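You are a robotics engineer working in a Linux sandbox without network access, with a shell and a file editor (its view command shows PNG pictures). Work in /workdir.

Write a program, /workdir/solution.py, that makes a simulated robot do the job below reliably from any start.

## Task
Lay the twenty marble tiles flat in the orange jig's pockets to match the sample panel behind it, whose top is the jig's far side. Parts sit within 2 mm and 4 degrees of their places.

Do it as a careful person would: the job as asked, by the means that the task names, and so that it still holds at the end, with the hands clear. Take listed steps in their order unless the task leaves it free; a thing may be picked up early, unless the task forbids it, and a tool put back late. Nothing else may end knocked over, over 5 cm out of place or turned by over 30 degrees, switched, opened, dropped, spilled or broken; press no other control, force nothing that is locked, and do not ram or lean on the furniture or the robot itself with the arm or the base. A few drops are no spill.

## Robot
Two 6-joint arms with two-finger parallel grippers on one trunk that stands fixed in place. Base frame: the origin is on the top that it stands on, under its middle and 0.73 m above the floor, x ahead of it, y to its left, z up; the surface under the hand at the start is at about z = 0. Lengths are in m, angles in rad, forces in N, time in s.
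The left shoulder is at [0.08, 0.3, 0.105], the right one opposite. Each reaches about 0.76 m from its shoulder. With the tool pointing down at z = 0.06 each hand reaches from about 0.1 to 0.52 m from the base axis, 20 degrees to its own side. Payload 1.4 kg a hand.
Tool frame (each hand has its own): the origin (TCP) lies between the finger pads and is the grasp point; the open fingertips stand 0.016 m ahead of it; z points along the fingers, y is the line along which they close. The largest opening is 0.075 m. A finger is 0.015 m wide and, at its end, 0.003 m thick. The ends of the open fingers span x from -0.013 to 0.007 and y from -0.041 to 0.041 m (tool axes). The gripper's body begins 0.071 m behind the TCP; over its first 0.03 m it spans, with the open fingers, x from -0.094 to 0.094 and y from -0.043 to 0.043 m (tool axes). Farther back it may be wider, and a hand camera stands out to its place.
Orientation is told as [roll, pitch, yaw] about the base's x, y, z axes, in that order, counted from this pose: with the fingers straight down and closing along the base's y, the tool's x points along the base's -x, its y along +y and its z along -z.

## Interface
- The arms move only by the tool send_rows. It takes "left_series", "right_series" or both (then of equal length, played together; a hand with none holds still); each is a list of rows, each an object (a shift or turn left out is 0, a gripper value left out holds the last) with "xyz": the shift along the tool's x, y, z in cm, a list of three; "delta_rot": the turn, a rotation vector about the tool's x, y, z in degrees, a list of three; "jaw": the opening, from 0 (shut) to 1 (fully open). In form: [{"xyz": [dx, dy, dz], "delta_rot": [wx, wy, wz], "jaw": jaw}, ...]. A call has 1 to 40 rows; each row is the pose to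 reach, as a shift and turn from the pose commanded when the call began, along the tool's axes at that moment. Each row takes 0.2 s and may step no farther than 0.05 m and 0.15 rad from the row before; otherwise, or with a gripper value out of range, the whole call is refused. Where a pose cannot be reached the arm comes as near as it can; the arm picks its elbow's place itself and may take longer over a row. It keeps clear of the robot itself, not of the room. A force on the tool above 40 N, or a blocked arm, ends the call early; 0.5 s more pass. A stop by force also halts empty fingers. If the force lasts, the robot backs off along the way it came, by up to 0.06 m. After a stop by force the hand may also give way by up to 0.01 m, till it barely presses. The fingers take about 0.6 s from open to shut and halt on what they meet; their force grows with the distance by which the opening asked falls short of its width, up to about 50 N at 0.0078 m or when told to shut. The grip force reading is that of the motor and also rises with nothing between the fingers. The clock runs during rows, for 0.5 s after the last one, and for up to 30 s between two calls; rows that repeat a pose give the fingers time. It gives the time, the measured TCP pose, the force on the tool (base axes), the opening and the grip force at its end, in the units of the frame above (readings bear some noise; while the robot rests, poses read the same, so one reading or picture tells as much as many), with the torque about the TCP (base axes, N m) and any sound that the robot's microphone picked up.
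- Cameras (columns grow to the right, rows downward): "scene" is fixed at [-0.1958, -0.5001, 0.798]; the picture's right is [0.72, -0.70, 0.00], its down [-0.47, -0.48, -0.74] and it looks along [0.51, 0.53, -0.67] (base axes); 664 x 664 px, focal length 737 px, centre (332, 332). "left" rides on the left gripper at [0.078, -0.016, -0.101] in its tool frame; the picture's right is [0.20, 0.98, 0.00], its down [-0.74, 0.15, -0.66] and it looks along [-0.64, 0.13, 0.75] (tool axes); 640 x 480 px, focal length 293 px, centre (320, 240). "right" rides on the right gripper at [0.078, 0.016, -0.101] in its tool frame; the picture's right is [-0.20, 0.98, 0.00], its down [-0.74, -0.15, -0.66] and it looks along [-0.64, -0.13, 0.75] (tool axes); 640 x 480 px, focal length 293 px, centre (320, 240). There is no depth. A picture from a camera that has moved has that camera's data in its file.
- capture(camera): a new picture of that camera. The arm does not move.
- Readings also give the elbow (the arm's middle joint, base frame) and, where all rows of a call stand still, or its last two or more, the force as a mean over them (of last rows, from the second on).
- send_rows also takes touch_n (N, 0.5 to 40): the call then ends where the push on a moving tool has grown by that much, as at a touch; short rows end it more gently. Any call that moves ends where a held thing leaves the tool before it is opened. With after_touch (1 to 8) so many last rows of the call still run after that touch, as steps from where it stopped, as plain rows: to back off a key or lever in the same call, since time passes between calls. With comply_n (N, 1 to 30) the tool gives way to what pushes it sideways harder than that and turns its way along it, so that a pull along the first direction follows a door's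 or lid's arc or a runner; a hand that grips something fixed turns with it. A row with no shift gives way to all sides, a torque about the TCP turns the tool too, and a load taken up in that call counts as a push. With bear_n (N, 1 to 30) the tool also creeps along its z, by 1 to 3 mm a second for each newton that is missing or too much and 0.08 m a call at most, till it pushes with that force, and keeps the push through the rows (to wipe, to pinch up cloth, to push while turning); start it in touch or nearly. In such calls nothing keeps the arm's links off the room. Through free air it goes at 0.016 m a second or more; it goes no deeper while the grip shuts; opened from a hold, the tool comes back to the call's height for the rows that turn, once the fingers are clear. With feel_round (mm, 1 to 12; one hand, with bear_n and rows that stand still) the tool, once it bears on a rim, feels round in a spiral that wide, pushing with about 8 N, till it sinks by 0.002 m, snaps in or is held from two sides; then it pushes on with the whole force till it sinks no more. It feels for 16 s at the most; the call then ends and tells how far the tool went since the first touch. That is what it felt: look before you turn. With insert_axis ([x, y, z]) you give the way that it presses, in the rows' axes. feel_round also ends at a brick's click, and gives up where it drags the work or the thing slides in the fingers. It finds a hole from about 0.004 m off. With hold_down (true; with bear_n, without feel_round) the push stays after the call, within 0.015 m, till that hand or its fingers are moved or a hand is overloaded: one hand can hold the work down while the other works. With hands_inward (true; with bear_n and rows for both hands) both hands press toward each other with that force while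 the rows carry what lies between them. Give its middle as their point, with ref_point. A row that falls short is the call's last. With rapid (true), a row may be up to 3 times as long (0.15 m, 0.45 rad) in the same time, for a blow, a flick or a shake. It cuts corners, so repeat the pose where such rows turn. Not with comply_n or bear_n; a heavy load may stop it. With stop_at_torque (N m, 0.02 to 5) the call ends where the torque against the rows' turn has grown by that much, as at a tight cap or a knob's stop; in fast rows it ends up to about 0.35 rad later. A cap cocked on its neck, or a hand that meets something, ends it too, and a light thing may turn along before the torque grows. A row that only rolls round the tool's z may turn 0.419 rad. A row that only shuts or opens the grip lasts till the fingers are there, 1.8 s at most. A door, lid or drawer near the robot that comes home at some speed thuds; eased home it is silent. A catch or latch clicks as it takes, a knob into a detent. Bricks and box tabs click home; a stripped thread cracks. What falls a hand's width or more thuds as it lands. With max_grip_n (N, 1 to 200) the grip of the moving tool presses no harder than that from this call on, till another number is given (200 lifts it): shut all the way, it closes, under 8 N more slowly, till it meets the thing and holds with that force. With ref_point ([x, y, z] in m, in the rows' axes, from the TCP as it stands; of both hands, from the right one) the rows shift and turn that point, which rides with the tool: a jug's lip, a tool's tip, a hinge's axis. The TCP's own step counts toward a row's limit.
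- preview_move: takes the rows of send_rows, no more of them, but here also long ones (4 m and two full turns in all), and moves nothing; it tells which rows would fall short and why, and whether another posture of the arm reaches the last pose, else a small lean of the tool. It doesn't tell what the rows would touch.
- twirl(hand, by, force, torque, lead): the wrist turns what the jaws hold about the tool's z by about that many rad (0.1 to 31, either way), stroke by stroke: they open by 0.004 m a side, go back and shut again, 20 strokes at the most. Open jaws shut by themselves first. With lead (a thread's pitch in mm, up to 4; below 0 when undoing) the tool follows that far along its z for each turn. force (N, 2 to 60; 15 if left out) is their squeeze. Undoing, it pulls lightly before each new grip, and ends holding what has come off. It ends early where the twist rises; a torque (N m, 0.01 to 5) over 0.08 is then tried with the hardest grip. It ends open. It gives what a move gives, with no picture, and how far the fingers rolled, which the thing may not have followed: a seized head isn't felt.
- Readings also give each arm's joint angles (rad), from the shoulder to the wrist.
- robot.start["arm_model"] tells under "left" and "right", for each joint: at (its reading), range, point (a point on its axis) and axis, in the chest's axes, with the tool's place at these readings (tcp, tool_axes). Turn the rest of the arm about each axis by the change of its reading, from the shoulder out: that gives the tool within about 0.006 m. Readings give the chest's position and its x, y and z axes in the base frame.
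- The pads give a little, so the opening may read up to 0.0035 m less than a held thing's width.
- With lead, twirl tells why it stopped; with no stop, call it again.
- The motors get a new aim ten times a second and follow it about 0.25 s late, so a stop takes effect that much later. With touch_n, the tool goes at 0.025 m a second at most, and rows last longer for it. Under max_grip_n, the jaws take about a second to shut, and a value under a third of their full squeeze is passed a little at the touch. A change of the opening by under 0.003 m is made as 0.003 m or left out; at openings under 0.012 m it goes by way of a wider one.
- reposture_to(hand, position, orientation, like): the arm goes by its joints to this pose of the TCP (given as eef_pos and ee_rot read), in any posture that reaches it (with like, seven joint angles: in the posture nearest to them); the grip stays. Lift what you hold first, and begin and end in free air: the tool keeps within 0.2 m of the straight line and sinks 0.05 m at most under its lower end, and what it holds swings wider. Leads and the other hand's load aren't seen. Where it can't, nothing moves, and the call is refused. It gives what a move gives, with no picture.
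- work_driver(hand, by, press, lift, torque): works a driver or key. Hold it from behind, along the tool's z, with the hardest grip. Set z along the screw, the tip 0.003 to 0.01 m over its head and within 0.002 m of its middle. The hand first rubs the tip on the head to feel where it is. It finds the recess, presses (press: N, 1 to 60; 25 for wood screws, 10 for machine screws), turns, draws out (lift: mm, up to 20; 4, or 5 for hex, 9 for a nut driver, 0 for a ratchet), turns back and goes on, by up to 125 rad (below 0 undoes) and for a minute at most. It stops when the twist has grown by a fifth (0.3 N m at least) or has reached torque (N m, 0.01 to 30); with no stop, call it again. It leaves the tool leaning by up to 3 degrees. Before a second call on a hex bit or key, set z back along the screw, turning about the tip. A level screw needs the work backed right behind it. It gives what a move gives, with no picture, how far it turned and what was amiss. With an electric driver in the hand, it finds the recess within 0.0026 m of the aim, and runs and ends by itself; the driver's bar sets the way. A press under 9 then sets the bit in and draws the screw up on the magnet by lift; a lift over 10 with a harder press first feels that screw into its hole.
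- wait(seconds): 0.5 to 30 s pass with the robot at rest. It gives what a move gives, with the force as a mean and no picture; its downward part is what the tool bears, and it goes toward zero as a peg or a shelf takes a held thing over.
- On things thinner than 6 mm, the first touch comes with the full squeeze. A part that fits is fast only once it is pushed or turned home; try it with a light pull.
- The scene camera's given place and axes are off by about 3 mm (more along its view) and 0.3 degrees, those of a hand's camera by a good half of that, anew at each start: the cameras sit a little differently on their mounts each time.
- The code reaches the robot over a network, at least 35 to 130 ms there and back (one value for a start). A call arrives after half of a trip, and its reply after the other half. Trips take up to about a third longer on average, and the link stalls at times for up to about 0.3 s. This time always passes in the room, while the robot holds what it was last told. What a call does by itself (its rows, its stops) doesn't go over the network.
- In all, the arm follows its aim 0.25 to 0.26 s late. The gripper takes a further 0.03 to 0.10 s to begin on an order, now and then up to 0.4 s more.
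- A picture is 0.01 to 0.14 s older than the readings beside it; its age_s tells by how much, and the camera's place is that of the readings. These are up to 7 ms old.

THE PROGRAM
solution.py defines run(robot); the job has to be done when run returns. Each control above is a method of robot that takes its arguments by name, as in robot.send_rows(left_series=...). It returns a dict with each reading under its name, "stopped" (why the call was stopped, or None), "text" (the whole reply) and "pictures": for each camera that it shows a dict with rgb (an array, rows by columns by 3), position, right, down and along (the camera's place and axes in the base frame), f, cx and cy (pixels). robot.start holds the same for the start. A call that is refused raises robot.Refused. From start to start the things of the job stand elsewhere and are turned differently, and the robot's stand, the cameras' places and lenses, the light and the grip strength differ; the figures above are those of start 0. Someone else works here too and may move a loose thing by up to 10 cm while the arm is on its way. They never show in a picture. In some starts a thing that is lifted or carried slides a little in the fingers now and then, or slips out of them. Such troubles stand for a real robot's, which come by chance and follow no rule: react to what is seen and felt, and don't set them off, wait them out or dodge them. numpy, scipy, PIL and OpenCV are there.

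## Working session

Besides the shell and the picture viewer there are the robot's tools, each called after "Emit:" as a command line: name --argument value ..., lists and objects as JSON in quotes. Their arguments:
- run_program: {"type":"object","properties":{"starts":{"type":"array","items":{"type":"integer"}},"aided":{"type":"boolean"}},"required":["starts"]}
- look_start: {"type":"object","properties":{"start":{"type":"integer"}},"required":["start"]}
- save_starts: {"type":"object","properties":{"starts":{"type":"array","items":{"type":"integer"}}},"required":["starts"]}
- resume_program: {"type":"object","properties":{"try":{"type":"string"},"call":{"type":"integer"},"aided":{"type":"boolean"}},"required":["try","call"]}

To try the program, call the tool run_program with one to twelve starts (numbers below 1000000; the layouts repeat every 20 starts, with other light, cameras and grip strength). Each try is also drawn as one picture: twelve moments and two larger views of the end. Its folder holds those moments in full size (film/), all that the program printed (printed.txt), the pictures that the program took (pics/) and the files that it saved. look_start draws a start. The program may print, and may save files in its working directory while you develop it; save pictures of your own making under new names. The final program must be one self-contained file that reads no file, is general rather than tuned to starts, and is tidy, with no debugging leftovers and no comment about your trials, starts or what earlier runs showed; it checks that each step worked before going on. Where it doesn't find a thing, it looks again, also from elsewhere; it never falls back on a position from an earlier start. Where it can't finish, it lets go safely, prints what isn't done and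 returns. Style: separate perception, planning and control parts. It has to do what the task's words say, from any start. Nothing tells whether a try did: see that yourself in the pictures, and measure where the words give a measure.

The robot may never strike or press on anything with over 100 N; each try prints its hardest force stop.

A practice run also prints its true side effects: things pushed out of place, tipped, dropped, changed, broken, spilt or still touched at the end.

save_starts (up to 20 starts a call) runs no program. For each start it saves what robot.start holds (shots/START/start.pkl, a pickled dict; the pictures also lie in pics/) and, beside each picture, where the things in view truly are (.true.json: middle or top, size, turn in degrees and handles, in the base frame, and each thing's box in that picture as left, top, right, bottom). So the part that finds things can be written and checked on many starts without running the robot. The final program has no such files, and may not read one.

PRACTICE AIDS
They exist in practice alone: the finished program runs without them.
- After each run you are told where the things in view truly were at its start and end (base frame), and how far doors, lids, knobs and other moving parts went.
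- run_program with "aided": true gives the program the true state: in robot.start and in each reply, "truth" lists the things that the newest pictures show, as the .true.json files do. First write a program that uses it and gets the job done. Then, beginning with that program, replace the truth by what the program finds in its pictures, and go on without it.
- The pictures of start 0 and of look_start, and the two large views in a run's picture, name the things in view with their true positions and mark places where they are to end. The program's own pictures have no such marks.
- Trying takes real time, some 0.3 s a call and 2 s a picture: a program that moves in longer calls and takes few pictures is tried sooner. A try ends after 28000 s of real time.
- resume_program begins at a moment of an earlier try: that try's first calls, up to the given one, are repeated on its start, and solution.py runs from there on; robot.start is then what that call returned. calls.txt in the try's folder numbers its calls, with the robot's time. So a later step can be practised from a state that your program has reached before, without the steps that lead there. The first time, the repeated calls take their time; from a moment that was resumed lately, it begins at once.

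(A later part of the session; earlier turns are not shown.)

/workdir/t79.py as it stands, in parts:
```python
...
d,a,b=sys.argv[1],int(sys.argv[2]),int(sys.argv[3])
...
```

Emit:
run_program --starts '[54,55,59,60,61,62]' --aided false

```text
start 54: the program ran to its end; ended at 1021 s after 676 calls; force stops 0; side effects: none; picture: runs/031_start54/film.png
truly, at the start (base frame, m): white marble tile middle [0.233, -0.232, 0.008], turned -57.0 degrees; white marble tile middle [0.373, -0.361, 0.008], turned -93.0 degrees; green marble tile middle [0.182, 0.232, 0.008], turned -87.0 degrees; green marble tile middle [0.294, -0.337, 0.008], turned -88.0 degrees; red marble square middle [0.584, 0.258, 0.008], turned 69.0 degrees; white marble tile middle [0.236, 0.112, 0.008], turned 109.0 degrees; yellow marble square middle [0.476, -0.194, 0.008], turned 62.0 degrees; green marble tile middle [0.296, 0.265, 0.008], turned -90.0 degrees; white marble tile middle [0.143, -0.205, 0.008], turned -111.0 degrees; green marble tile middle [0.244, 0.254, 0.008], turned -70.0 degrees; green marble tile middle [0.384, 0.177, 0.008], turned -94.0 degrees; green marble tile middle [0.355, -0.261, 0.008], turned -84.0 degrees; white marble tile middle [0.302, -0.238, 0.008], turned -96.0 degrees; white marble tile middle [0.573, -0.227, 0.008], turned 157.0 degrees; yellow marble square middle [0.178, 0.003, 0.008], turned -25.0 degrees; green marble tile middle [0.3, 0.132, 0.008], turned -85.0 degrees
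truly, at the end (base frame, m): white marble tile middle [0.288, -0.126, 0.016], turned -180.0 degrees; white marble tile middle [0.333, -0.11, 0.016], turned -89.0 degrees; green marble tile middle [0.408, -0.066, 0.016], turned 0.0 degrees; green marble tile middle [0.378, -0.126, 0.016], turned 0.0 degrees; red marble square middle [0.393, -0.005, 0.016], turned -1.0 degrees; white marble tile middle [0.362, 0.01, 0.016], turned 90.0 degrees; yellow marble square middle [0.394, -0.095, 0.016], turned 90.0 degrees; green marble tile middle [0.318, 0.026, 0.016], turned 180.0 degrees; white marble tile middle [0.273, -0.08, 0.016], turned -90.0 degrees; green marble tile middle [0.273, 0.011, 0.016], turned -90.0 degrees; green marble tile middle [0.333, -0.02, 0.016], turned -90.0 degrees; green marble tile middle [0.423, -0.11, 0.016], turned -91.0 degrees; white marble tile middle [0.318, -0.065, 0.016], turned 180.0 degrees; white marble tile middle [0.424, -0.02, 0.016], turned -90.0 degrees; yellow marble square middle [0.304, -0.004, 0.016], turned 0.0 degrees; green marble tile middle [0.288, -0.034, 0.016], turned 0.0 degrees
Setback: a white tile isn't where it was
Setback: the fingers didn't get hold of a yellow tile
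All twenty tiles lie in their pockets.

start 55: the program ran to its end; ended at 965 s after 595 calls; force stops 0; side effects: none; picture: runs/031_start55/film.png
truly, at the start (base frame, m): white marble tile middle [0.168, -0.124, 0.008], turned -67.0 degrees; white marble tile middle [0.376, -0.219, 0.008], turned -98.0 degrees; green marble tile middle [0.318, 0.355, 0.008], turned -93.0 degrees; green marble tile middle [0.295, -0.23, 0.008], turned -62.0 degrees; red marble square middle [0.29, 0.201, 0.008], turned 166.0 degrees; white marble tile middle [0.24, 0.237, 0.008], turned -91.0 degrees; yellow marble square middle [0.438, -0.075, 0.008], turned 129.0 degrees; green marble tile middle [0.372, 0.36, 0.008], turned -93.0 degrees; white marble tile middle [0.227, -0.166, 0.008], turned -92.0 degrees; green marble tile middle [0.25, 0.368, 0.008], turned -113.0 degrees; green marble tile middle [0.49, 0.228, 0.008], turned -105.0 degrees; green marble tile middle [0.376, -0.118, 0.008], turned -75.0 degrees; white marble tile middle [0.174, -0.006, 0.008], turned -59.0 degrees; white marble tile middle [0.432, -0.221, 0.008], turned -74.0 degrees; green marble tile middle [0.329, 0.263, 0.008], turned -102.0 degrees; red marble square middle [0.419, -0.291, 0.008], turned 171.0 degrees
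truly, at the end (base frame, m): white marble tile middle [0.378, 0.066, 0.016], turned 0.0 degrees; white marble tile middle [0.288, -0.026, 0.016], turned 180.0 degrees; green marble tile middle [0.288, 0.065, 0.016], turned -180.0 degrees; green marble tile middle [0.378, -0.025, 0.016], turned 1.0 degrees; red marble square middle [0.393, 0.095, 0.016], turned 89.0 degrees; white marble tile middle [0.408, 0.126, 0.016], turned 180.0 degrees; yellow marble square middle [0.393, 0.004, 0.016], turned 180.0 degrees; green marble tile middle [0.332, 0.08, 0.016], turned 90.0 degrees; white marble tile middle [0.272, 0.02, 0.016], turned -90.0 degrees; green marble tile middle [0.273, 0.11, 0.016], turned 90.0 degrees; green marble tile middle [0.408, 0.034, 0.016], turned 180.0 degrees; green marble tile middle [0.423, -0.011, 0.016], turned 90.0 degrees; white marble tile middle [0.363, 0.11, 0.016], turned 90.0 degrees; white marble tile middle [0.332, -0.01, 0.016], turned -90.0 degrees; yellow marble square middle [0.304, 0.095, 0.016], turned 90.0 degrees; green marble tile middle [0.363, 0.02, 0.016], turned 90.0 degrees
Setback: a white tile slipped out of the fingers
All twenty tiles lie in their pockets.

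start 59: the program ran to its end; ended at 919 s after 612 calls; force stops 0; side effects: none; picture: runs/031_start59/film.png
truly, at the start (base frame, m): white marble tile middle [0.185, 0.098, 0.008], turned -118.0 degrees; white marble tile middle [0.358, -0.119, 0.008], turned 117.0 degrees; green marble tile middle [0.282, 0.423, 0.008], turned -79.0 degrees; green marble tile middle [0.23, -0.047, 0.008], turned -67.0 degrees; red marble square middle [0.457, 0.567, 0.008], turned -9.0 degrees; white marble tile middle [0.22, 0.339, 0.008], turned -93.0 degrees; yellow marble square middle [0.59, -0.018, 0.008], turned 175.0 degrees; green marble tile middle [0.347, 0.473, 0.008], turned 175.0 degrees; white marble tile middle [0.189, -0.154, 0.008], turned -93.0 degrees; green marble tile middle [0.215, 0.47, 0.008], turned -112.0 degrees; green marble tile middle [0.367, 0.331, 0.008], turned -65.0 degrees; green marble tile middle [0.377, -0.02, 0.008], turned -99.0 degrees; white marble tile middle [0.301, -0.08, 0.008], turned -96.0 degrees; white marble tile middle [0.503, -0.073, 0.008], turned -53.0 degrees; yellow marble square middle [0.493, 0.165, 0.008], turned -90.0 degrees; green marble tile middle [0.303, 0.318, 0.008], turned -73.0 degrees
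truly, at the end (base frame, m): white marble tile middle [0.378, 0.164, 0.016], turned 0.0 degrees; white marble tile middle [0.288, 0.075, 0.016], turned 0.0 degrees; green marble tile middle [0.334, 0.18, 0.016], turned -90.0 degrees; green marble tile middle [0.378, 0.076, 0.016], turned 0.0 degrees; red marble square middle [0.393, 0.195, 0.016], turned -90.0 degrees; white marble tile middle [0.364, 0.21, 0.016], turned -90.0 degrees; yellow marble square middle [0.393, 0.105, 0.016], turned 0.0 degrees; green marble tile middle [0.319, 0.226, 0.016], turned -180.0 degrees; white marble tile middle [0.318, 0.135, 0.016], turned 0.0 degrees; green marble tile middle [0.272, 0.21, 0.016], turned -90.0 degrees; green marble tile middle [0.362, 0.12, 0.016], turned 90.0 degrees; green marble tile middle [0.423, 0.09, 0.016], turned -90.0 degrees; white marble tile middle [0.423, 0.18, 0.016], turned -90.0 degrees; white marble tile middle [0.333, 0.09, 0.016], turned -90.0 degrees; yellow marble square middle [0.303, 0.195, 0.016], turned -90.0 degrees; green marble tile middle [0.288, 0.165, 0.016], turned -180.0 degrees
Setback: the left hand has no clear way
All twenty tiles lie in their pockets.

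start 60: the program ran to its end; ended at 1057 s after 689 calls; force stops 0; side effects: none; picture: runs/031_start60/film.png
truly, at the start (base frame, m): white marble tile middle [0.227, -0.131, 0.008], turned -68.0 degrees; white marble tile middle [0.368, -0.222, 0.008], turned 147.0 degrees; green marble tile middle [0.298, 0.329, 0.008], turned -26.0 degrees; green marble tile middle [0.288, -0.266, 0.008], turned -105.0 degrees; red marble square middle [0.569, 0.386, 0.008], turned 93.0 degrees; white marble tile middle [0.152, 0.209, 0.008], turned -122.0 degrees; yellow marble square middle [0.161, 0.086, 0.008], turned 0.0 degrees; green marble tile middle [0.36, 0.367, 0.008], turned 91.0 degrees; white marble tile middle [0.171, -0.22, 0.008], turned -69.0 degrees; green marble tile middle [0.218, 0.313, 0.008], turned -73.0 degrees; green marble tile middle [0.385, 0.227, 0.008], turned -88.0 degrees; green marble tile middle [0.353, -0.119, 0.008], turned -100.0 degrees; white marble tile middle [0.286, -0.108, 0.008], turned -78.0 degrees; white marble tile middle [0.44, -0.244, 0.008], turned -89.0 degrees; yellow marble square middle [0.487, 0.235, 0.008], turned 2.0 degrees; green marble tile middle [0.304, 0.247, 0.008], turned -12.0 degrees
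truly, at the end (base frame, m): white marble tile middle [0.272, 0.021, 0.016], turned -90.0 degrees; white marble tile middle [0.333, -0.01, 0.016], turned 90.0 degrees; green marble tile middle [0.332, 0.08, 0.016], turned -90.0 degrees; green marble tile middle [0.422, -0.01, 0.016], turned -90.0 degrees; red marble square middle [0.392, 0.095, 0.016], turned 90.0 degrees; white marble tile middle [0.408, 0.126, 0.016], turned 0.0 degrees; yellow marble square middle [0.303, 0.095, 0.016], turned -1.0 degrees; green marble tile middle [0.318, 0.126, 0.016], turned 0.0 degrees; white marble tile middle [0.288, -0.026, 0.016], turned 180.0 degrees; green marble tile middle [0.272, 0.11, 0.016], turned 90.0 degrees; green marble tile middle [0.363, 0.019, 0.016], turned 90.0 degrees; green marble tile middle [0.378, -0.026, 0.016], turned 180.0 degrees; white marble tile middle [0.362, 0.11, 0.016], turned 90.0 degrees; white marble tile middle [0.318, 0.035, 0.016], turned 0.0 degrees; yellow marble square middle [0.394, 0.005, 0.016], turned 0.0 degrees; green marble tile middle [0.287, 0.065, 0.016], turned 0.0 degrees
Setback: a green tile slipped out of the fingers
Setback: a green tile slipped out of the fingers
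Setback: a red tile slipped out of the fingers
Setback: a white tile slipped out of the fingers
All twenty tiles lie in their pockets.

start 61: the program ran to its end; ended at 917 s after 613 calls; force stops 0; side effects: none; picture: runs/031_start61/film.png
truly, at the start (base frame, m): white marble tile middle [0.128, -0.171, 0.008], turned 30.0 degrees; white marble tile middle [0.369, -0.381, 0.008], turned -85.0 degrees; green marble tile middle [0.294, 0.257, 0.008], turned -64.0 degrees; green marble tile middle [0.201, -0.257, 0.008], turned -88.0 degrees; red marble square middle [0.499, 0.274, 0.008], turned 108.0 degrees; white marble tile middle [0.226, 0.103, 0.008], turned -71.0 degrees; yellow marble square middle [0.536, -0.264, 0.008], turned -134.0 degrees; green marble tile middle [0.371, 0.274, 0.008], turned -77.0 degrees; white marble tile middle [0.235, -0.365, 0.008], turned -75.0 degrees; green marble tile middle [0.117, 0.176, 0.008], turned -57.0 degrees; green marble tile middle [0.356, 0.128, 0.008], turned -64.0 degrees; green marble tile middle [0.365, -0.226, 0.008], turned -41.0 degrees; white marble tile middle [0.297, -0.205, 0.008], turned -95.0 degrees; white marble tile middle [0.435, -0.354, 0.008], turned -37.0 degrees; yellow marble square middle [0.523, 0.166, 0.008], turned 98.0 degrees; green marble tile middle [0.288, 0.116, 0.008], turned -86.0 degrees
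truly, at the end (base frame, m): white marble tile middle [0.273, -0.08, 0.016], turned 90.0 degrees; white marble tile middle [0.333, -0.11, 0.016], turned -90.0 degrees; green marble tile middle [0.273, 0.01, 0.016], turned -90.0 degrees; green marble tile middle [0.379, -0.126, 0.016], turned -180.0 degrees; red marble square middle [0.394, -0.005, 0.016], turned 0.0 degrees; white marble tile middle [0.362, 0.01, 0.016], turned -90.0 degrees; yellow marble square middle [0.393, -0.095, 0.016], turned -180.0 degrees; green marble tile middle [0.318, 0.026, 0.016], turned -180.0 degrees; white marble tile middle [0.287, -0.125, 0.016], turned 0.0 degrees; green marble tile middle [0.408, -0.064, 0.016], turned 180.0 degrees; green marble tile middle [0.333, -0.02, 0.016], turned -90.0 degrees; green marble tile middle [0.423, -0.11, 0.016], turned 90.0 degrees; white marble tile middle [0.318, -0.065, 0.016], turned 179.0 degrees; white marble tile middle [0.378, -0.034, 0.016], turned 0.0 degrees; yellow marble square middle [0.304, -0.005, 0.016], turned 0.0 degrees; green marble tile middle [0.288, -0.035, 0.016], turned 1.0 degrees
Setback: a white tile isn't where it was
Setback: a white tile slipped out of the fingers
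Setback: a green tile slipped out of the fingers
Setback: the left camera's picture doesn't match the jig
All twenty tiles lie in their pockets.

start 62: the program ran to its end; ended at 990 s after 591 calls; force stops 0; side effects: none; picture: runs/031_start62/film.png
truly, at the start (base frame, m): white marble tile middle [0.144, 0.059, 0.008], turned -58.0 degrees; white marble tile middle [0.348, -0.15, 0.008], turned -88.0 degrees; green marble tile middle [0.309, 0.437, 0.008], turned -100.0 degrees; green marble tile middle [0.18, -0.043, 0.008], turned -116.0 degrees; red marble square middle [0.375, 0.303, 0.008], turned 168.0 degrees; white marble tile middle [0.234, 0.342, 0.008], turned -39.0 degrees; yellow marble square middle [0.496, 0.116, 0.008], turned -57.0 degrees; green marble tile middle [0.377, 0.456, 0.008], turned -91.0 degrees; white marble tile middle [0.259, -0.15, 0.008], turned -88.0 degrees; green marble tile middle [0.36, 0.374, 0.008], turned -82.0 degrees; green marble tile middle [0.377, -0.05, 0.008], turned -96.0 degrees; white marble tile middle [0.297, -0.022, 0.008], turned -87.0 degrees; white marble tile middle [0.434, -0.149, 0.008], turned -178.0 degrees; yellow marble square middle [0.559, 0.372, 0.008], turned 55.0 degrees; green marble tile middle [0.3, 0.32, 0.008], turned -100.0 degrees; red marble square middle [0.572, -0.015, 0.008], turned -104.0 degrees
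truly, at the end (base frame, m): white marble tile middle [0.318, 0.136, 0.016], turned 0.0 degrees; white marble tile middle [0.273, 0.12, 0.016], turned 90.0 degrees; green marble tile middle [0.318, 0.225, 0.016], turned -180.0 degrees; green marble tile middle [0.378, 0.075, 0.016], turned 0.0 degrees; red marble square middle [0.392, 0.195, 0.016], turned 90.0 degrees; white marble tile middle [0.364, 0.21, 0.016], turned -90.0 degrees; yellow marble square middle [0.393, 0.105, 0.016], turned -90.0 degrees; green marble tile middle [0.333, 0.181, 0.016], turned -90.0 degrees; white marble tile middle [0.334, 0.09, 0.016], turned 90.0 degrees; green marble tile middle [0.272, 0.211, 0.016], turned 90.0 degrees; green marble tile middle [0.362, 0.12, 0.016], turned 90.0 degrees; green marble tile middle [0.424, 0.09, 0.016], turned -90.0 degrees; white marble tile middle [0.424, 0.18, 0.016], turned -90.0 degrees; white marble tile middle [0.288, 0.074, 0.016], turned -180.0 degrees; yellow marble square middle [0.303, 0.196, 0.016], turned 0.0 degrees; green marble tile middle [0.288, 0.166, 0.016], turned -180.0 degrees
Setback: a red tile isn't where it was
All twenty tiles lie in their pockets.
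```

```bash
cd /workdir; cat fin.py; python fin.py 031; ls runs/031_start54 runs/031_start54/film | head -50
```

```text
# the last close pictures of each try of a run
import sys,glob,cv2,numpy as np
ims=[]
for k in sys.argv[1:]:
  for d in sorted(glob.glob('runs/%03d_*'%int(k))):
    fs=sorted((f for f in glob.glob(d+'/pics/*.png') if 'scene' not in f),key=lambda f:int(f.split('/')[-1].split('_')[0]))[-3:]
    for f in fs if len(fs)==3 else []:
        im=cv2.imread(f)[:360,80:560].copy(); cv2.putText(im,d[5:],(5,20),0,.7,(255,0,255),2); ims.append(im)
cv2.imwrite('v/a.png',np.vstack([np.hstack(ims[i:i+3]) for i in range(0,len(ims),3)]))
runs/031_start54:
calls.txt
film
film.png
pics
printed.txt
solution.py

runs/031_start54/film:
00_0s.png
01_34s.png
02_79s.png
03_119s.png
04_168s.png
05_237s.png
06_375s.png
07_520s.png
08_684s.png
09_801s.png
10_899s.png
11_1021s.png
```

View /workdir/v/a.png

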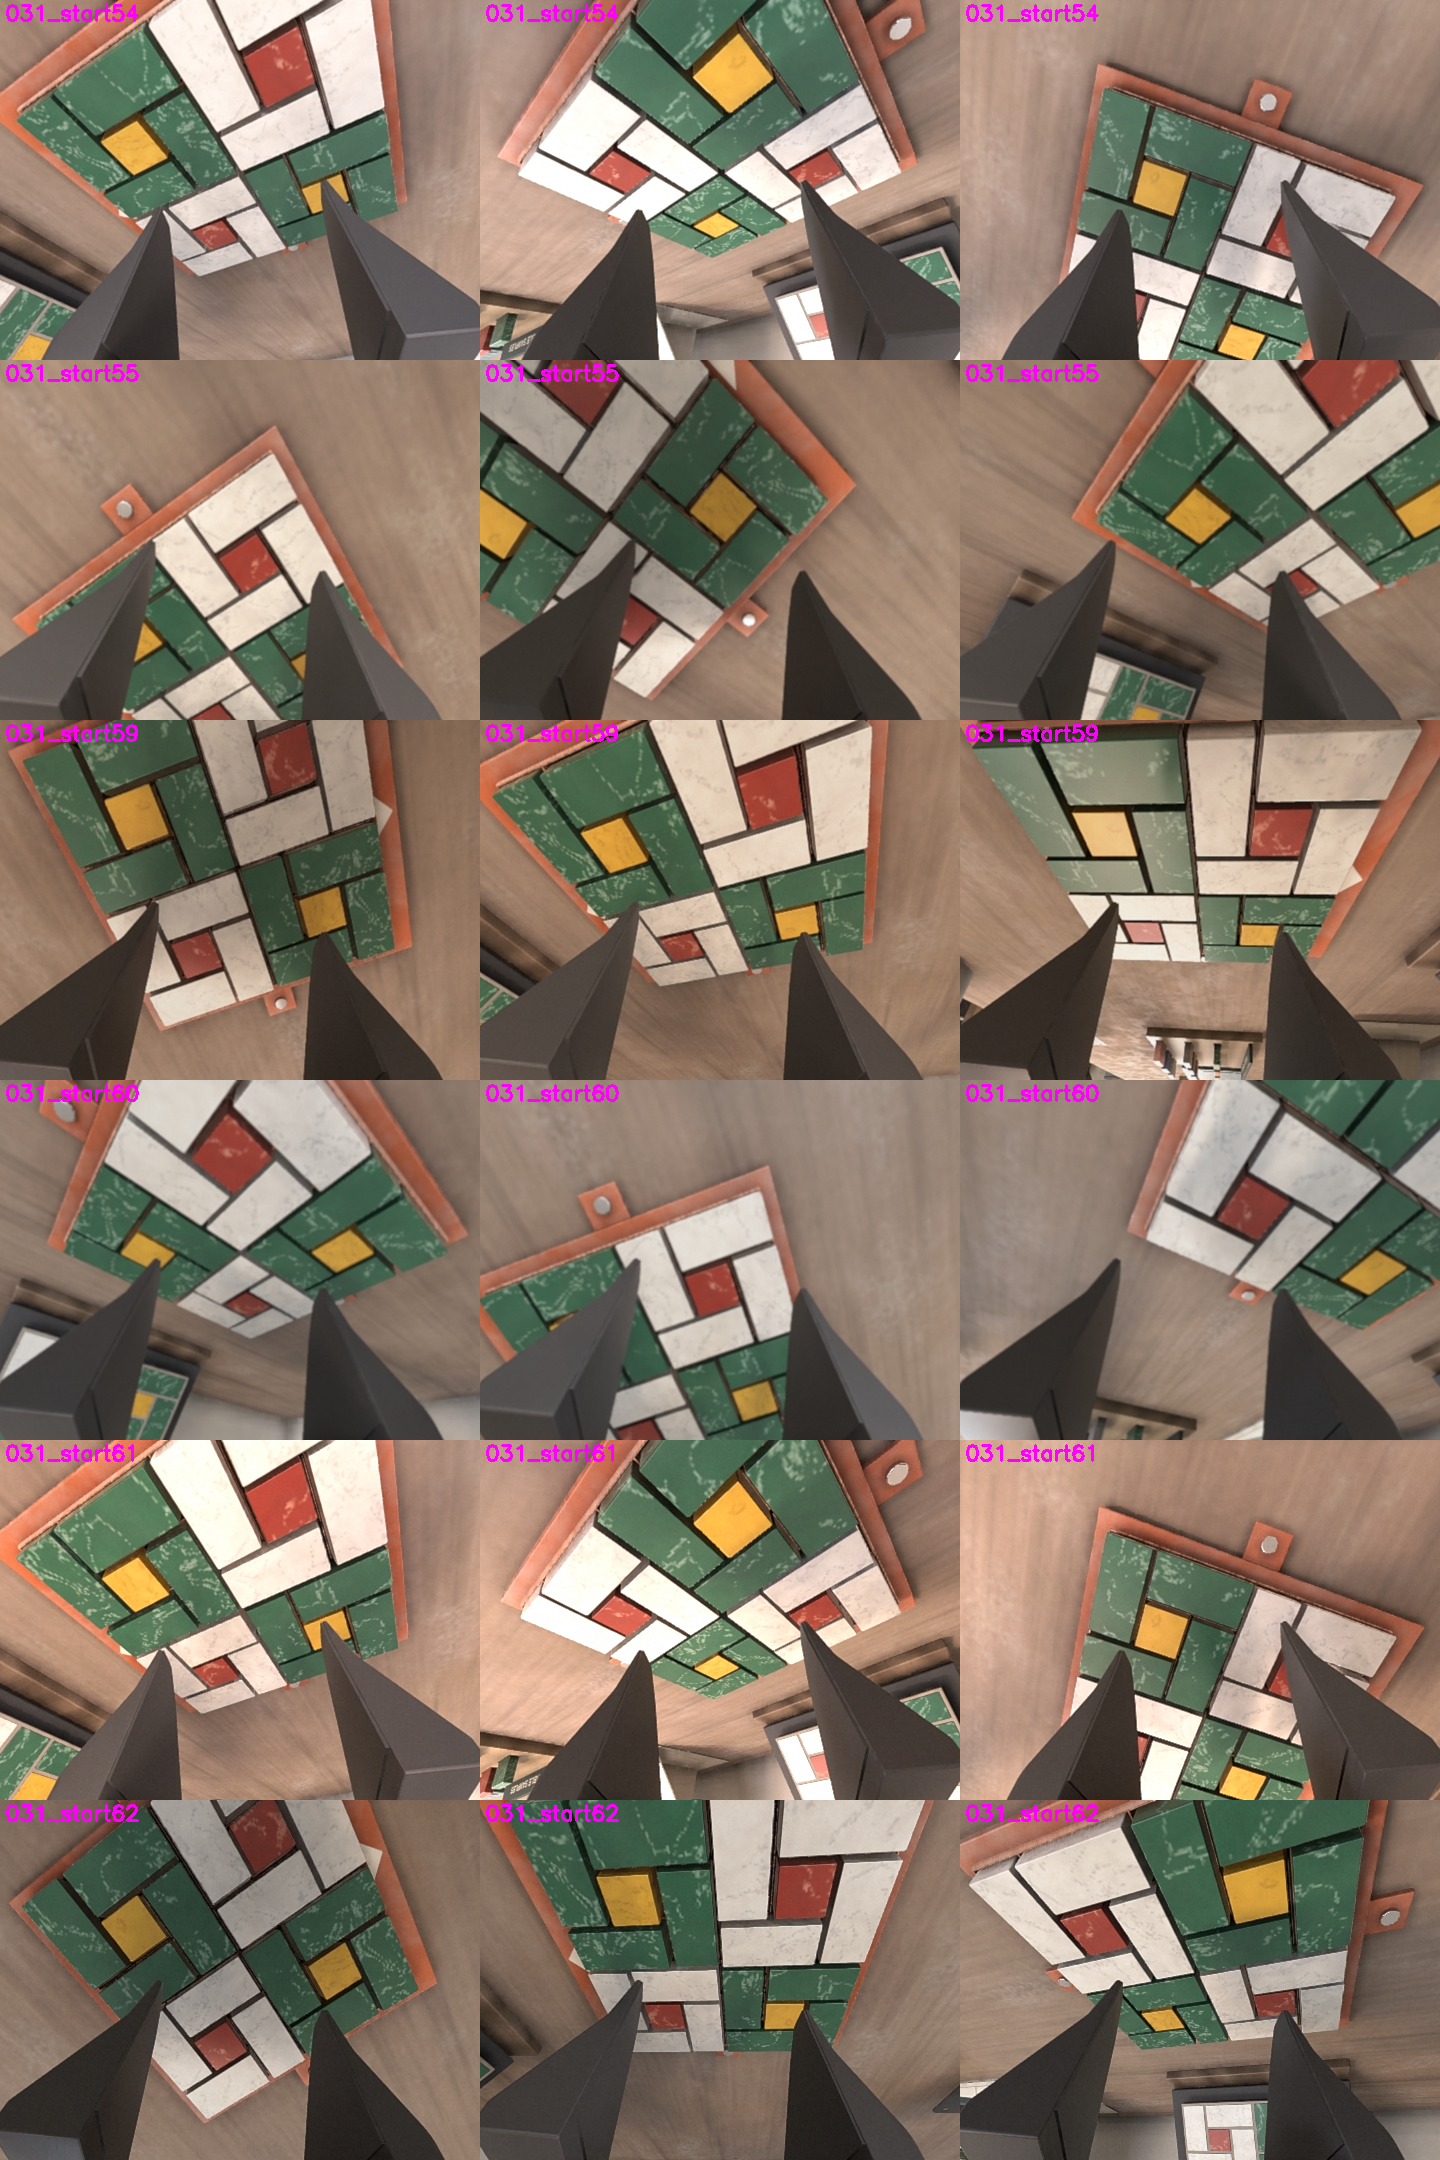

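View /workdir/runs/031_start54/film.png

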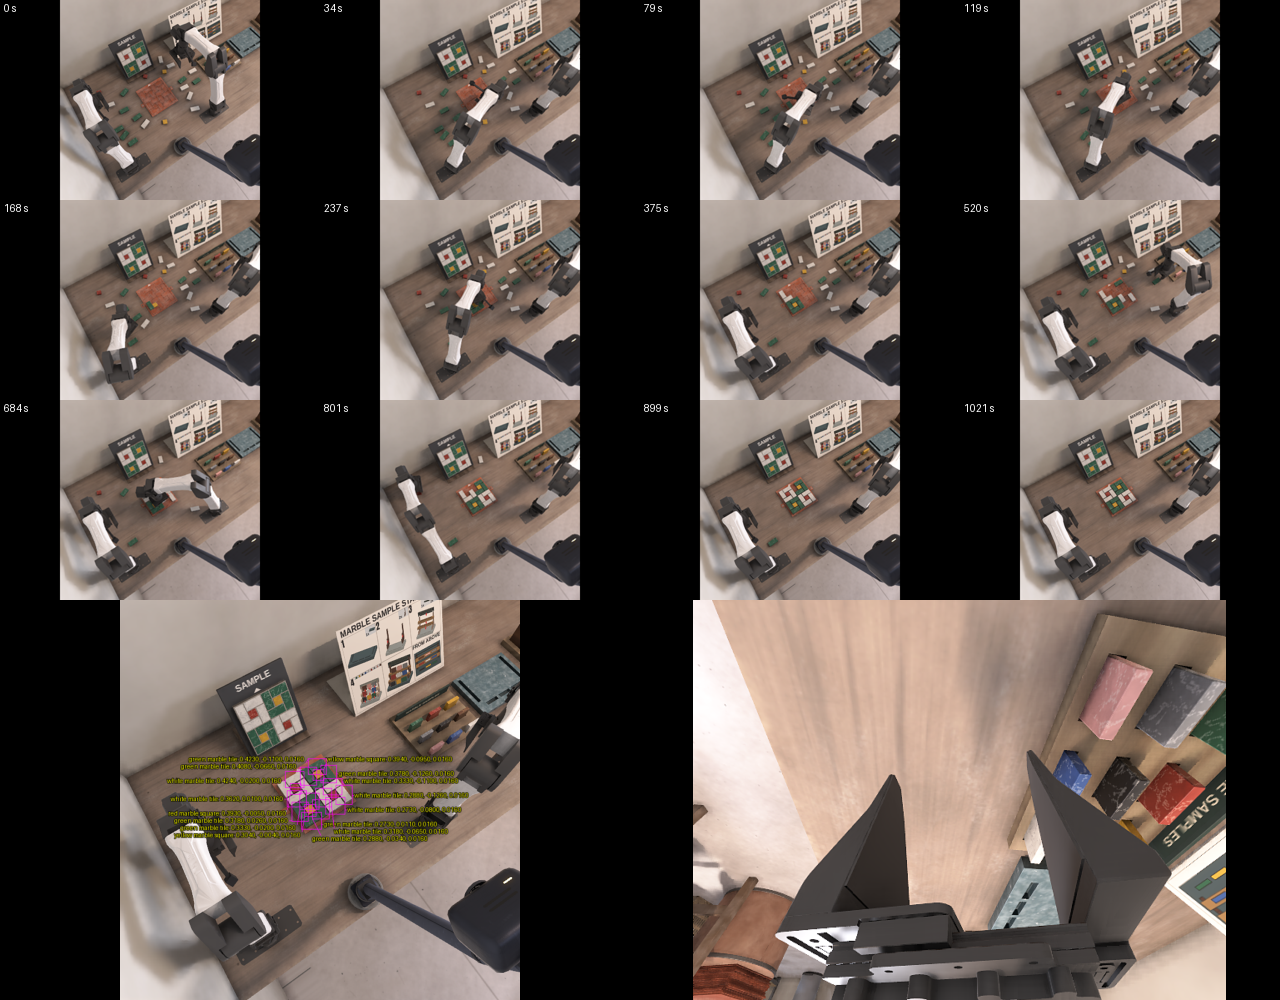

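Emit:
run_program --starts '[63,224,65,68,69,73,77,78]' --aided false

```text
start 63: the program ran to its end; ended at 967 s after 606 calls; force stops 0; side effects: none; picture: runs/032_start63/film.png
truly, at the start (base frame, m): white marble tile middle [0.15, -0.015, 0.008], turned -76.0 degrees; white marble tile middle [0.361, -0.278, 0.008], turned -69.0 degrees; green marble tile middle [0.286, 0.352, 0.008], turned -85.0 degrees; red marble square middle [0.561, 0.298, 0.008], turned 111.0 degrees; white marble tile middle [0.239, 0.227, 0.008], turned -130.0 degrees; yellow marble square middle [0.229, -0.274, 0.008], turned -35.0 degrees; green marble tile middle [0.345, 0.398, 0.008], turned -58.0 degrees; white marble tile middle [0.099, -0.169, 0.008], turned 109.0 degrees; green marble tile middle [0.215, 0.328, 0.008], turned -123.0 degrees; green marble tile middle [0.372, 0.228, 0.008], turned -87.0 degrees; green marble tile middle [0.38, -0.17, 0.008], turned -87.0 degrees; white marble tile middle [0.307, -0.161, 0.008], turned 80.0 degrees; white marble tile middle [0.531, -0.18, 0.008], turned -70.0 degrees; green marble tile middle [0.309, 0.244, 0.008], turned -84.0 degrees; red marble square middle [0.423, 0.228, 0.008], turned 83.0 degrees; white marble tile middle [0.448, -0.1, 0.008], turned -79.0 degrees
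truly, at the end (base frame, m): white marble tile middle [0.318, 0.035, 0.016], turned 1.0 degrees; white marble tile middle [0.289, -0.026, 0.016], turned -180.0 degrees; green marble tile middle [0.334, 0.08, 0.016], turned 90.0 degrees; green marble tile middle [0.378, -0.026, 0.016], turned -180.0 degrees; red marble square middle [0.303, 0.005, 0.016], turned 90.0 degrees; white marble tile middle [0.362, 0.11, 0.016], turned 90.0 degrees; yellow marble square middle [0.393, 0.005, 0.016], turned 0.0 degrees; green marble tile middle [0.318, 0.125, 0.016], turned -180.0 degrees; white marble tile middle [0.408, 0.125, 0.016], turned 0.0 degrees; green marble tile middle [0.273, 0.11, 0.016], turned 90.0 degrees; green marble tile middle [0.408, 0.036, 0.016], turned 180.0 degrees; green marble tile middle [0.423, -0.01, 0.016], turned -90.0 degrees; white marble tile middle [0.273, 0.02, 0.016], turned 90.0 degrees; white marble tile middle [0.378, 0.065, 0.016], turned 1.0 degrees; yellow marble square middle [0.303, 0.095, 0.016], turned -90.0 degrees; green marble tile middle [0.288, 0.066, 0.016], turned 180.0 degrees
All twenty tiles lie in their pockets.

start 224: the program ran to its end; ended at 980 s after 583 calls; force stops 0; side effects: none; picture: runs/032_start224/film.png
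truly, at the start (base frame, m): white marble tile middle [0.172, -0.027, 0.008], turned -88.0 degrees; white marble tile middle [0.367, -0.158, 0.008], turned -97.0 degrees; green marble tile middle [0.301, 0.457, 0.008], turned -101.0 degrees; red marble square middle [0.486, 0.193, 0.008], turned 108.0 degrees; white marble tile middle [0.158, 0.266, 0.008], turned -92.0 degrees; yellow marble square middle [0.444, -0.147, 0.008], turned 90.0 degrees; green marble tile middle [0.355, 0.466, 0.008], turned -81.0 degrees; white marble tile middle [0.116, -0.104, 0.008], turned 153.0 degrees; green marble tile middle [0.232, 0.353, 0.008], turned -36.0 degrees; green marble tile middle [0.355, 0.379, 0.008], turned -90.0 degrees; green marble tile middle [0.373, -0.023, 0.008], turned -95.0 degrees; white marble tile middle [0.303, -0.01, 0.008], turned -4.0 degrees; white marble tile middle [0.503, -0.071, 0.008], turned -91.0 degrees; yellow marble square middle [0.499, 0.37, 0.008], turned -97.0 degrees; green marble tile middle [0.305, 0.309, 0.008], turned -75.0 degrees; red marble square middle [0.488, 0.129, 0.008], turned -77.0 degrees
truly, at the end (base frame, m): white marble tile middle [0.272, 0.12, 0.016], turned 90.0 degrees; white marble tile middle [0.379, 0.166, 0.016], turned 0.0 degrees; green marble tile middle [0.273, 0.21, 0.016], turned 90.0 degrees; green marble tile middle [0.378, 0.075, 0.016], turned 0.0 degrees; red marble square middle [0.394, 0.195, 0.016], turned 90.0 degrees; white marble tile middle [0.363, 0.21, 0.016], turned -90.0 degrees; yellow marble square middle [0.392, 0.104, 0.016], turned -180.0 degrees; green marble tile middle [0.317, 0.225, 0.016], turned 180.0 degrees; white marble tile middle [0.288, 0.075, 0.016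], turned 180.0 degrees; green marble tile middle [0.288, 0.165, 0.016], turned 0.0 degrees; green marble tile middle [0.332, 0.18, 0.016], turned 90.0 degrees; green marble tile middle [0.424, 0.09, 0.016], turned -90.0 degrees; white marble tile middle [0.317, 0.135, 0.016], turned 0.0 degrees; white marble tile middle [0.332, 0.09, 0.016], turned -90.0 degrees; yellow marble square middle [0.304, 0.195, 0.016], turned -180.0 degrees; green marble tile middle [0.363, 0.12, 0.016], turned 90.0 degrees
Setback: the fingers didn't get hold of a white tile
All twenty tiles lie in their pockets.

start 65: the program ran to its end; ended at 951 s after 612 calls; force stops 0; side effects: none; picture: runs/032_start65/film.png
truly, at the start (base frame, m): white marble tile middle [0.134, -0.17, 0.008], turned 61.0 degrees; white marble tile middle [0.374, -0.354, 0.008], turned -70.0 degrees; green marble tile middle [0.311, 0.259, 0.008], turned -112.0 degrees; green marble tile middle [0.203, -0.202, 0.008], turned -64.0 degrees; red marble square middle [0.523, 0.211, 0.008], turned 9.0 degrees; white marble tile middle [0.157, 0.067, 0.008], turned -91.0 degrees; yellow marble square middle [0.586, -0.249, 0.008], turned -77.0 degrees; green marble tile middle [0.369, 0.229, 0.008], turned -78.0 degrees; white marble tile middle [0.22, -0.302, 0.008], turned -95.0 degrees; green marble tile middle [0.136, 0.153, 0.008], turned -84.0 degrees; green marble tile middle [0.368, 0.113, 0.008], turned -96.0 degrees; green marble tile middle [0.377, -0.256, 0.008], turned -74.0 degrees; white marble tile middle [0.29, -0.239, 0.008], turned -109.0 degrees; white marble tile middle [0.462, -0.379, 0.008], turned 157.0 degrees; yellow marble square middle [0.255,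 0.174, 0.008], turned 5.0 degrees; green marble tile middle [0.208, 0.134, 0.008], turned -96.0 degrees
truly, at the end (base frame, m): white marble tile middle [0.273, -0.08, 0.016], turned 90.0 degrees; white marble tile middle [0.333, -0.11, 0.016], turned 90.0 degrees; green marble tile middle [0.273, 0.011, 0.016], turned 90.0 degrees; green marble tile middle [0.378, -0.126, 0.016], turned 0.0 degrees; red marble square middle [0.393, -0.004, 0.016], turned 0.0 degrees; white marble tile middle [0.363, 0.011, 0.016], turned -90.0 degrees; yellow marble square middle [0.393, -0.095, 0.016], turned -90.0 degrees; green marble tile middle [0.319, 0.026, 0.016], turned 0.0 degrees; white marble tile middle [0.288, -0.125, 0.016], turned 0.0 degrees; green marble tile middle [0.363, -0.08, 0.016], turned -90.0 degrees; green marble tile middle [0.288, -0.034, 0.016], turned 0.0 degrees; green marble tile middle [0.424, -0.11, 0.016], turned 90.0 degrees; white marble tile middle [0.318, -0.065, 0.016], turned 0.0 degrees; white marble tile middle [0.378, -0.034, 0.016], turned 180.0 degrees; yellow marble square middle [0.303, -0.004, 0.016], turned 0.0 degrees; green marble tile middle [0.408, -0.064, 0.016], turned 0.0 degrees
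Setback: a red tile slipped out of the fingers
Setback: a red tile slipped out of the fingers
Setback: a green tile isn't where it was
Setback: a green tile isn't where it was
Setback: the fingers didn't get hold of a green tile
All twenty tiles lie in their pockets.

start 68: the program ran to its end; ended at 935 s after 635 calls; force stops 0; side effects: none; picture: runs/032_start68/film.png
truly, at the start (base frame, m): white marble tile middle [0.159, -0.093, 0.008], turned 26.0 degrees; white marble tile middle [0.363, -0.296, 0.008], turned -7.0 degrees; green marble tile middle [0.318, 0.302, 0.008], turned -89.0 degrees; green marble tile middle [0.302, -0.298, 0.008], turned -95.0 degrees; red marble square middle [0.581, 0.192, 0.008], turned -132.0 degrees; white marble tile middle [0.17, 0.184, 0.008], turned -117.0 degrees; yellow marble square middle [0.455, -0.198, 0.008], turned 85.0 degrees; green marble tile middle [0.364, 0.268, 0.008], turned -93.0 degrees; white marble tile middle [0.17, -0.244, 0.008], turned 71.0 degrees; green marble tile middle [0.19, 0.301, 0.008], turned -56.0 degrees; green marble tile middle [0.37, 0.184, 0.008], turned -139.0 degrees; green marble tile middle [0.372, -0.211, 0.008], turned -100.0 degrees; white marble tile middle [0.254, -0.217, 0.008], turned -111.0 degrees; white marble tile middle [0.464, -0.297, 0.008], turned -74.0 degrees; yellow marble square middle [0.516, 0.357, 0.008], turned -13.0 degrees; green marble tile middle [0.201, 0.102, 0.008], turned -66.0 degrees
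truly, at the end (base frame, m): white marble tile middle [0.363, 0.06, 0.016], turned -90.0 degrees; white marble tile middle [0.333, -0.06, 0.016], turned 91.0 degrees; green marble tile middle [0.317, 0.075, 0.016], turned 180.0 degrees; green marble tile middle [0.378, -0.075, 0.016], turned -180.0 degrees; red marble square middle [0.393, 0.045, 0.016], turned 180.0 degrees; white marble tile middle [0.424, 0.03, 0.016], turned -90.0 degrees; yellow marble square middle [0.393, -0.045, 0.016], turned 179.0 degrees; green marble tile middle [0.287, 0.015, 0.016], turned -180.0 degrees; white marble tile middle [0.273, -0.03, 0.016], turned 90.0 degrees; green marble tile middle [0.273, 0.061, 0.016], turned -90.0 degrees; green marble tile middle [0.362, -0.03, 0.016], turned 90.0 degrees; green marble tile middle [0.424, -0.06, 0.016], turned -90.0 degrees; white marble tile middle [0.288, -0.076, 0.016], turned 180.0 degrees; white marble tile middle [0.318, -0.015, 0.016], turned 180.0 degrees; yellow marble square middle [0.302, 0.045, 0.016], turned 0.0 degrees; green marble tile middle [0.409, -0.016, 0.016], turned 0.0 degrees
Setback: a white tile isn't where it was
All twenty tiles lie in their pockets.

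start 69: the program ran to its end; ended at 932 s after 602 calls; force stops 0; side effects: none; picture: runs/032_start69/film.png
truly, at the start (base frame, m): white marble tile middle [0.223, -0.116, 0.008], turned -62.0 degrees; white marble tile middle [0.498, -0.209, 0.008], turned -87.0 degrees; green marble tile middle [0.312, 0.287, 0.008], turned 72.0 degrees; green marble tile middle [0.301, -0.275, 0.008], turned -93.0 degrees; red marble square middle [0.197, 0.072, 0.008], turned 75.0 degrees; white marble tile middle [0.223, 0.169, 0.008], turned -85.0 degrees; yellow marble square middle [0.486, -0.119, 0.008], turned 143.0 degrees; green marble tile middle [0.483, 0.294, 0.008], turned -101.0 degrees; white marble tile middle [0.25, -0.246, 0.008], turned -79.0 degrees; green marble tile middle [0.133, 0.215, 0.008], turned -87.0 degrees; green marble tile middle [0.365, 0.185, 0.008], turned -50.0 degrees; green marble tile middle [0.361, -0.23, 0.008], turned -90.0 degrees; white marble tile middle [0.305, -0.168, 0.008], turned -172.0 degrees; white marble tile middle [0.434, -0.267, 0.008], turned -93.0 degrees; yellow marble square middle [0.248, 0.314, 0.008], turned 109.0 degrees; green marble tile middle [0.294, 0.179, 0.008], turned -80.0 degrees
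truly, at the end (base frame, m): white marble tile middle [0.424, 0.03, 0.016], turned -90.0 degrees; white marble tile middle [0.378, 0.014, 0.016], turned -180.0 degrees; green marble tile middle [0.318, 0.076, 0.016], turned 0.0 degrees; green marble tile middle [0.379, -0.076, 0.016], turned 180.0 degrees; red marble square middle [0.302, -0.045, 0.016], turned 0.0 degrees; white marble tile middle [0.363, 0.06, 0.016], turned -90.0 degrees; yellow marble square middle [0.393, -0.045, 0.016], turned 180.0 degrees; green marble tile middle [0.333, 0.031, 0.016], turned 90.0 degrees; white marble tile middle [0.287, -0.075, 0.016], turned 180.0 degrees; green marble tile middle [0.273, 0.061, 0.016], turned -90.0 degrees; green marble tile middle [0.363, -0.03, 0.016], turned -90.0 degrees; green marble tile middle [0.423, -0.06, 0.016], turned -90.0 degrees; white marble tile middle [0.272, -0.029, 0.016], turned -90.0 degrees; white marble tile middle [0.333, -0.06, 0.016], turned -89.0 degrees; yellow marble square middle [0.303, 0.045, 0.016], turned 89.0 degrees; green marble tile middle [0.288, 0.014, 0.016], turned 0.0 degrees
Setback: the held tile can't be made out
All twenty tiles lie in their pockets.

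start 73: the program ran to its end; ended at 1027 s after 661 calls; force stops 0; side effects: none; picture: runs/032_start73/film.png
truly, at the start (base frame, m): white marble tile middle [0.188, -0.151, 0.008], turned -96.0 degrees; white marble tile middle [0.348, -0.224, 0.008], turned 98.0 degrees; green marble tile middle [0.171, 0.196, 0.008], turned 63.0 degrees; green marble tile middle [0.291, -0.25, 0.008], turned -96.0 degrees; red marble square middle [0.519, 0.318, 0.008], turned -17.0 degrees; white marble tile middle [0.231, 0.228, 0.008], turned -86.0 degrees; yellow marble square middle [0.236, -0.276, 0.008], turned -174.0 degrees; green marble tile middle [0.302, 0.349, 0.008], turned 14.0 degrees; white marble tile middle [0.124, -0.186, 0.008], turned -100.0 degrees; green marble tile middle [0.204, 0.342, 0.008], turned -93.0 degrees; green marble tile middle [0.486, 0.222, 0.008], turned -73.0 degrees; green marble tile middle [0.364, -0.145, 0.008], turned -114.0 degrees; white marble tile middle [0.296, -0.117, 0.008], turned -102.0 degrees; white marble tile middle [0.507, -0.146, 0.008], turned -104.0 degrees; yellow marble square middle [0.5, 0.062, 0.008], turned -60.0 degrees; green marble tile middle [0.331, 0.293, 0.008], turned -13.0 degrees
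truly, at the end (base frame, m): white marble tile middle [0.378, 0.065, 0.016], turned 0.0 degrees; white marble tile middle [0.272, 0.02, 0.016], turned 90.0 degrees; green marble tile middle [0.288, 0.066, 0.016], turned 180.0 degrees; green marble tile middle [0.379, -0.025, 0.016], turned 0.0 degrees; red marble square middle [0.393, 0.095, 0.016], turned -1.0 degrees; white marble tile middle [0.364, 0.11, 0.016], turned 90.0 degrees; yellow marble square middle [0.394, 0.005, 0.016], turned 180.0 degrees; green marble tile middle [0.319, 0.126, 0.016], turned 0.0 degrees; white marble tile middle [0.287, -0.025, 0.016], turned 0.0 degrees; green marble tile middle [0.272, 0.11, 0.016], turned 90.0 degrees; green marble tile middle [0.409, 0.035, 0.016], turned 0.0 degrees; green marble tile middle [0.423, -0.01, 0.016], turned -90.0 degrees; white marble tile middle [0.424, 0.081, 0.016], turned -90.0 degrees; white marble tile middle [0.318, 0.035, 0.016], turned 0.0 degrees; yellow marble square middle [0.303, 0.095, 0.016], turned -90.0 degrees; green marble tile middle [0.334, 0.08, 0.016], turned 90.0 degrees
Setback: there is no room to take a white tile this way
Setback: there is no room to take a white tile this way
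All twenty tiles lie in their pockets.

start 77: the program ran to its end; ended at 1005 s after 651 calls; force stops 0; side effects: none; picture: runs/032_start77/film.png
truly, at the start (base frame, m): white marble tile middle [0.214, -0.097, 0.008], turned -64.0 degrees; white marble tile middle [0.357, -0.275, 0.008], turned -98.0 degrees; green marble tile middle [0.289, 0.292, 0.008], turned -89.0 degrees; green marble tile middle [0.306, -0.316, 0.008], turned -90.0 degrees; red marble square middle [0.303, 0.361, 0.008], turned -20.0 degrees; white marble tile middle [0.158, 0.116, 0.008], turned -164.0 degrees; yellow marble square middle [0.589, -0.186, 0.008], turned 89.0 degrees; green marble tile middle [0.236, 0.187, 0.008], turned 69.0 degrees; white marble tile middle [0.093, -0.153, 0.008], turned -117.0 degrees; green marble tile middle [0.138, 0.203, 0.008], turned -107.0 degrees; green marble tile middle [0.345, 0.208, 0.008], turned -90.0 degrees; green marble tile middle [0.367, -0.189, 0.008], turned -83.0 degrees; white marble tile middle [0.276, -0.16, 0.008], turned -89.0 degrees; white marble tile middle [0.473, -0.3, 0.008], turned -91.0 degrees; yellow marble square middle [0.506, -0.003, 0.008], turned 18.0 degrees; green marble tile middle [0.299, 0.153, 0.008], turned -85.0 degrees
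truly, at the end (base frame, m): white marble tile middle [0.273, -0.029, 0.016], turned 90.0 degrees; white marble tile middle [0.334, -0.061, 0.016], turned -90.0 degrees; green marble tile middle [0.318, 0.076, 0.016], turned 180.0 degrees; green marble tile middle [0.377, -0.076, 0.016], turned -180.0 degrees; red marble square middle [0.393, 0.045, 0.016], turned -91.0 degrees; white marble tile middle [0.363, 0.061, 0.016], turned 90.0 degrees; yellow marble square middle [0.393, -0.046, 0.016], turned 0.0 degrees; green marble tile middle [0.288, 0.016, 0.016], turned 0.0 degrees; white marble tile middle [0.423, 0.029, 0.016], turned -90.0 degrees; green marble tile middle [0.272, 0.06, 0.016], turned -90.0 degrees; green marble tile middle [0.333, 0.03, 0.016], turned 90.0 degrees; green marble tile middle [0.424, -0.06, 0.016], turned -90.0 degrees; white marble tile middle [0.288, -0.076, 0.016], turned 180.0 degrees; white marble tile middle [0.378, 0.015, 0.016], turned 0.0 degrees; yellow marble square middle [0.303, 0.045, 0.016], turned 90.0 degrees; green marble tile middle [0.362, -0.03, 0.016], turned -90.0 degrees
All twenty tiles lie in their pockets.

start 78: the program ran to its end; ended at 1159 s after 610 calls; force stops 0; side effects: none; picture: runs/032_start78/film.png
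truly, at the start (base frame, m): white marble tile middle [0.196, -0.07, 0.008], turned -90.0 degrees; white marble tile middle [0.373, -0.238, 0.008], turned -74.0 degrees; green marble tile middle [0.285, 0.366, 0.008], turned -100.0 degrees; red marble square middle [0.485, 0.354, 0.008], turned -85.0 degrees; white marble tile middle [0.178, 0.204, 0.008], turned -66.0 degrees; yellow marble square middle [0.448, -0.078, 0.008], turned 25.0 degrees; green marble tile middle [0.337, 0.35, 0.008], turned -96.0 degrees; white marble tile middle [0.122, -0.164, 0.008], turned 136.0 degrees; green marble tile middle [0.222, 0.344, 0.008], turned -116.0 degrees; green marble tile middle [0.345, 0.231, 0.008], turned -100.0 degrees; green marble tile middle [0.373, -0.147, 0.008], turned -100.0 degrees; white marble tile middle [0.275, -0.091, 0.008], turned -163.0 degrees; white marble tile middle [0.439, -0.256, 0.008], turned -78.0 degrees; yellow marble square middle [0.483, 0.194, 0.008], turned -48.0 degrees; green marble tile middle [0.231, 0.228, 0.008], turned -92.0 degrees; red marble square middle [0.537, -0.121, 0.008], turned -165.0 degrees
truly, at the end (base frame, m): white marble tile middle [0.378, 0.066, 0.016], turned 0.0 degrees; white marble tile middle [0.287, -0.025, 0.016], turned 180.0 degrees; green marble tile middle [0.318, 0.126, 0.016], turned -180.0 degrees; green marble tile middle [0.378, -0.026, 0.016], turned 0.0 degrees; red marble square middle [0.393, 0.095, 0.016], turned 90.0 degrees; white marble tile middle [0.363, 0.111, 0.016], turned -90.0 degrees; yellow marble square middle [0.393, 0.005, 0.016], turned 1.0 degrees; green marble tile middle [0.333, 0.081, 0.016], turned 90.0 degrees; white marble tile middle [0.273, 0.019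, 0.016], turned 90.0 degrees; green marble tile middle [0.272, 0.111, 0.016], turned 90.0 degrees; green marble tile middle [0.363, 0.02, 0.016], turned 89.0 degrees; green marble tile middle [0.423, -0.011, 0.016], turned -90.0 degrees; white marble tile middle [0.424, 0.081, 0.016], turned 90.0 degrees; white marble tile middle [0.334, -0.011, 0.016], turned -90.0 degrees; yellow marble square middle [0.303, 0.096, 0.016], turned -90.0 degrees; green marble tile middle [0.288, 0.066, 0.016], turned -180.0 degrees
Setback: the right camera's picture doesn't match the jig
Setback: a red tile isn't where it was
Setback: a white tile isn't where it was
Setback: a white tile isn't where it was
Setback: a white tile isn't where it was
Setback: a white tile isn't where it was
All twenty tiles lie in their pockets.
```

```bash
cd /workdir; python fin.py 032; python - <<'E'
import cv2
im=cv2.imread('v/a.png'); print(im.shape)
cv2.imwrite('v/a1.png',im[:1440]); cv2.imwrite('v/a2.png',im[1440:])
E
cat runs/032_start78/printed.txt; wc -l runs/032_start78/calls.txt; head -5 runs/032_start78/calls.txt; cat t70.py; cat t79.py
```

```text
(2880, 1440, 3)
Setback: the right camera's picture doesn't match the jig
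Setback: a red tile isn't where it was
Setback: a white tile isn't where it was
Setback: a white tile isn't where it was
Setback: a white tile isn't where it was
Setback: a white tile isn't where it was
All twenty tiles lie in their pockets.
610 runs/032_start78/calls.txt
1 2.9 s send_rows
2 6.5 s send_rows
3 6.6 s capture
4 15.7 s send_rows
5 15.8 s capture
import sys,glob,cv2,numpy as np,json
d,a,b=sys.argv[1],int(sys.argv[2]),int(sys.argv[3])
fs=[f for f in sorted(glob.glob(d+'/pics/*.png'),key=lambda f:int(f.split('/')[-1].split('_')[0])) if a<=int(f.split('/')[-1].split('_')[0])<=b]
ims=[]
for f in fs:
    im=cv2.resize(cv2.imread(f),(400,300)); cv2.putText(im,f.split('/')[-1],(5,20),0,.6,(255,0,255),2); ims.append(im)
while len(ims)%4: ims.append(ims[0]*0)
cv2.imwrite('v/a.png',np.vstack([np.hstack(ims[i:i+4]) for i in range(0,len(ims),4)]))
import sys,glob,cv2,numpy as np
d,a,b=sys.argv[1],int(sys.argv[2]),int(sys.argv[3])
fs=[f for f in sorted(glob.glob(d+'/pics/*.png'),key=lambda f:int(f.split('/')[-1].split('_')[0])) if a<=int(f.split('/')[-1].split('_')[0])<=b and 'scene' not in f]
ims=[]
for f in fs:
    im=cv2.resize(cv2.imread(f)[100:300,200:440],(160,133)); cv2.putText(im,f.split('/')[-1][:5],(2,12),0,.45,(255,0,255),1); ims.append(im)
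while len(ims)%12: ims.append(ims[0]*0)
cv2.imwrite('v/a.png',np.vstack([np.hstack(ims[i:i+12]) for i in range(0,len(ims),12)]))
```

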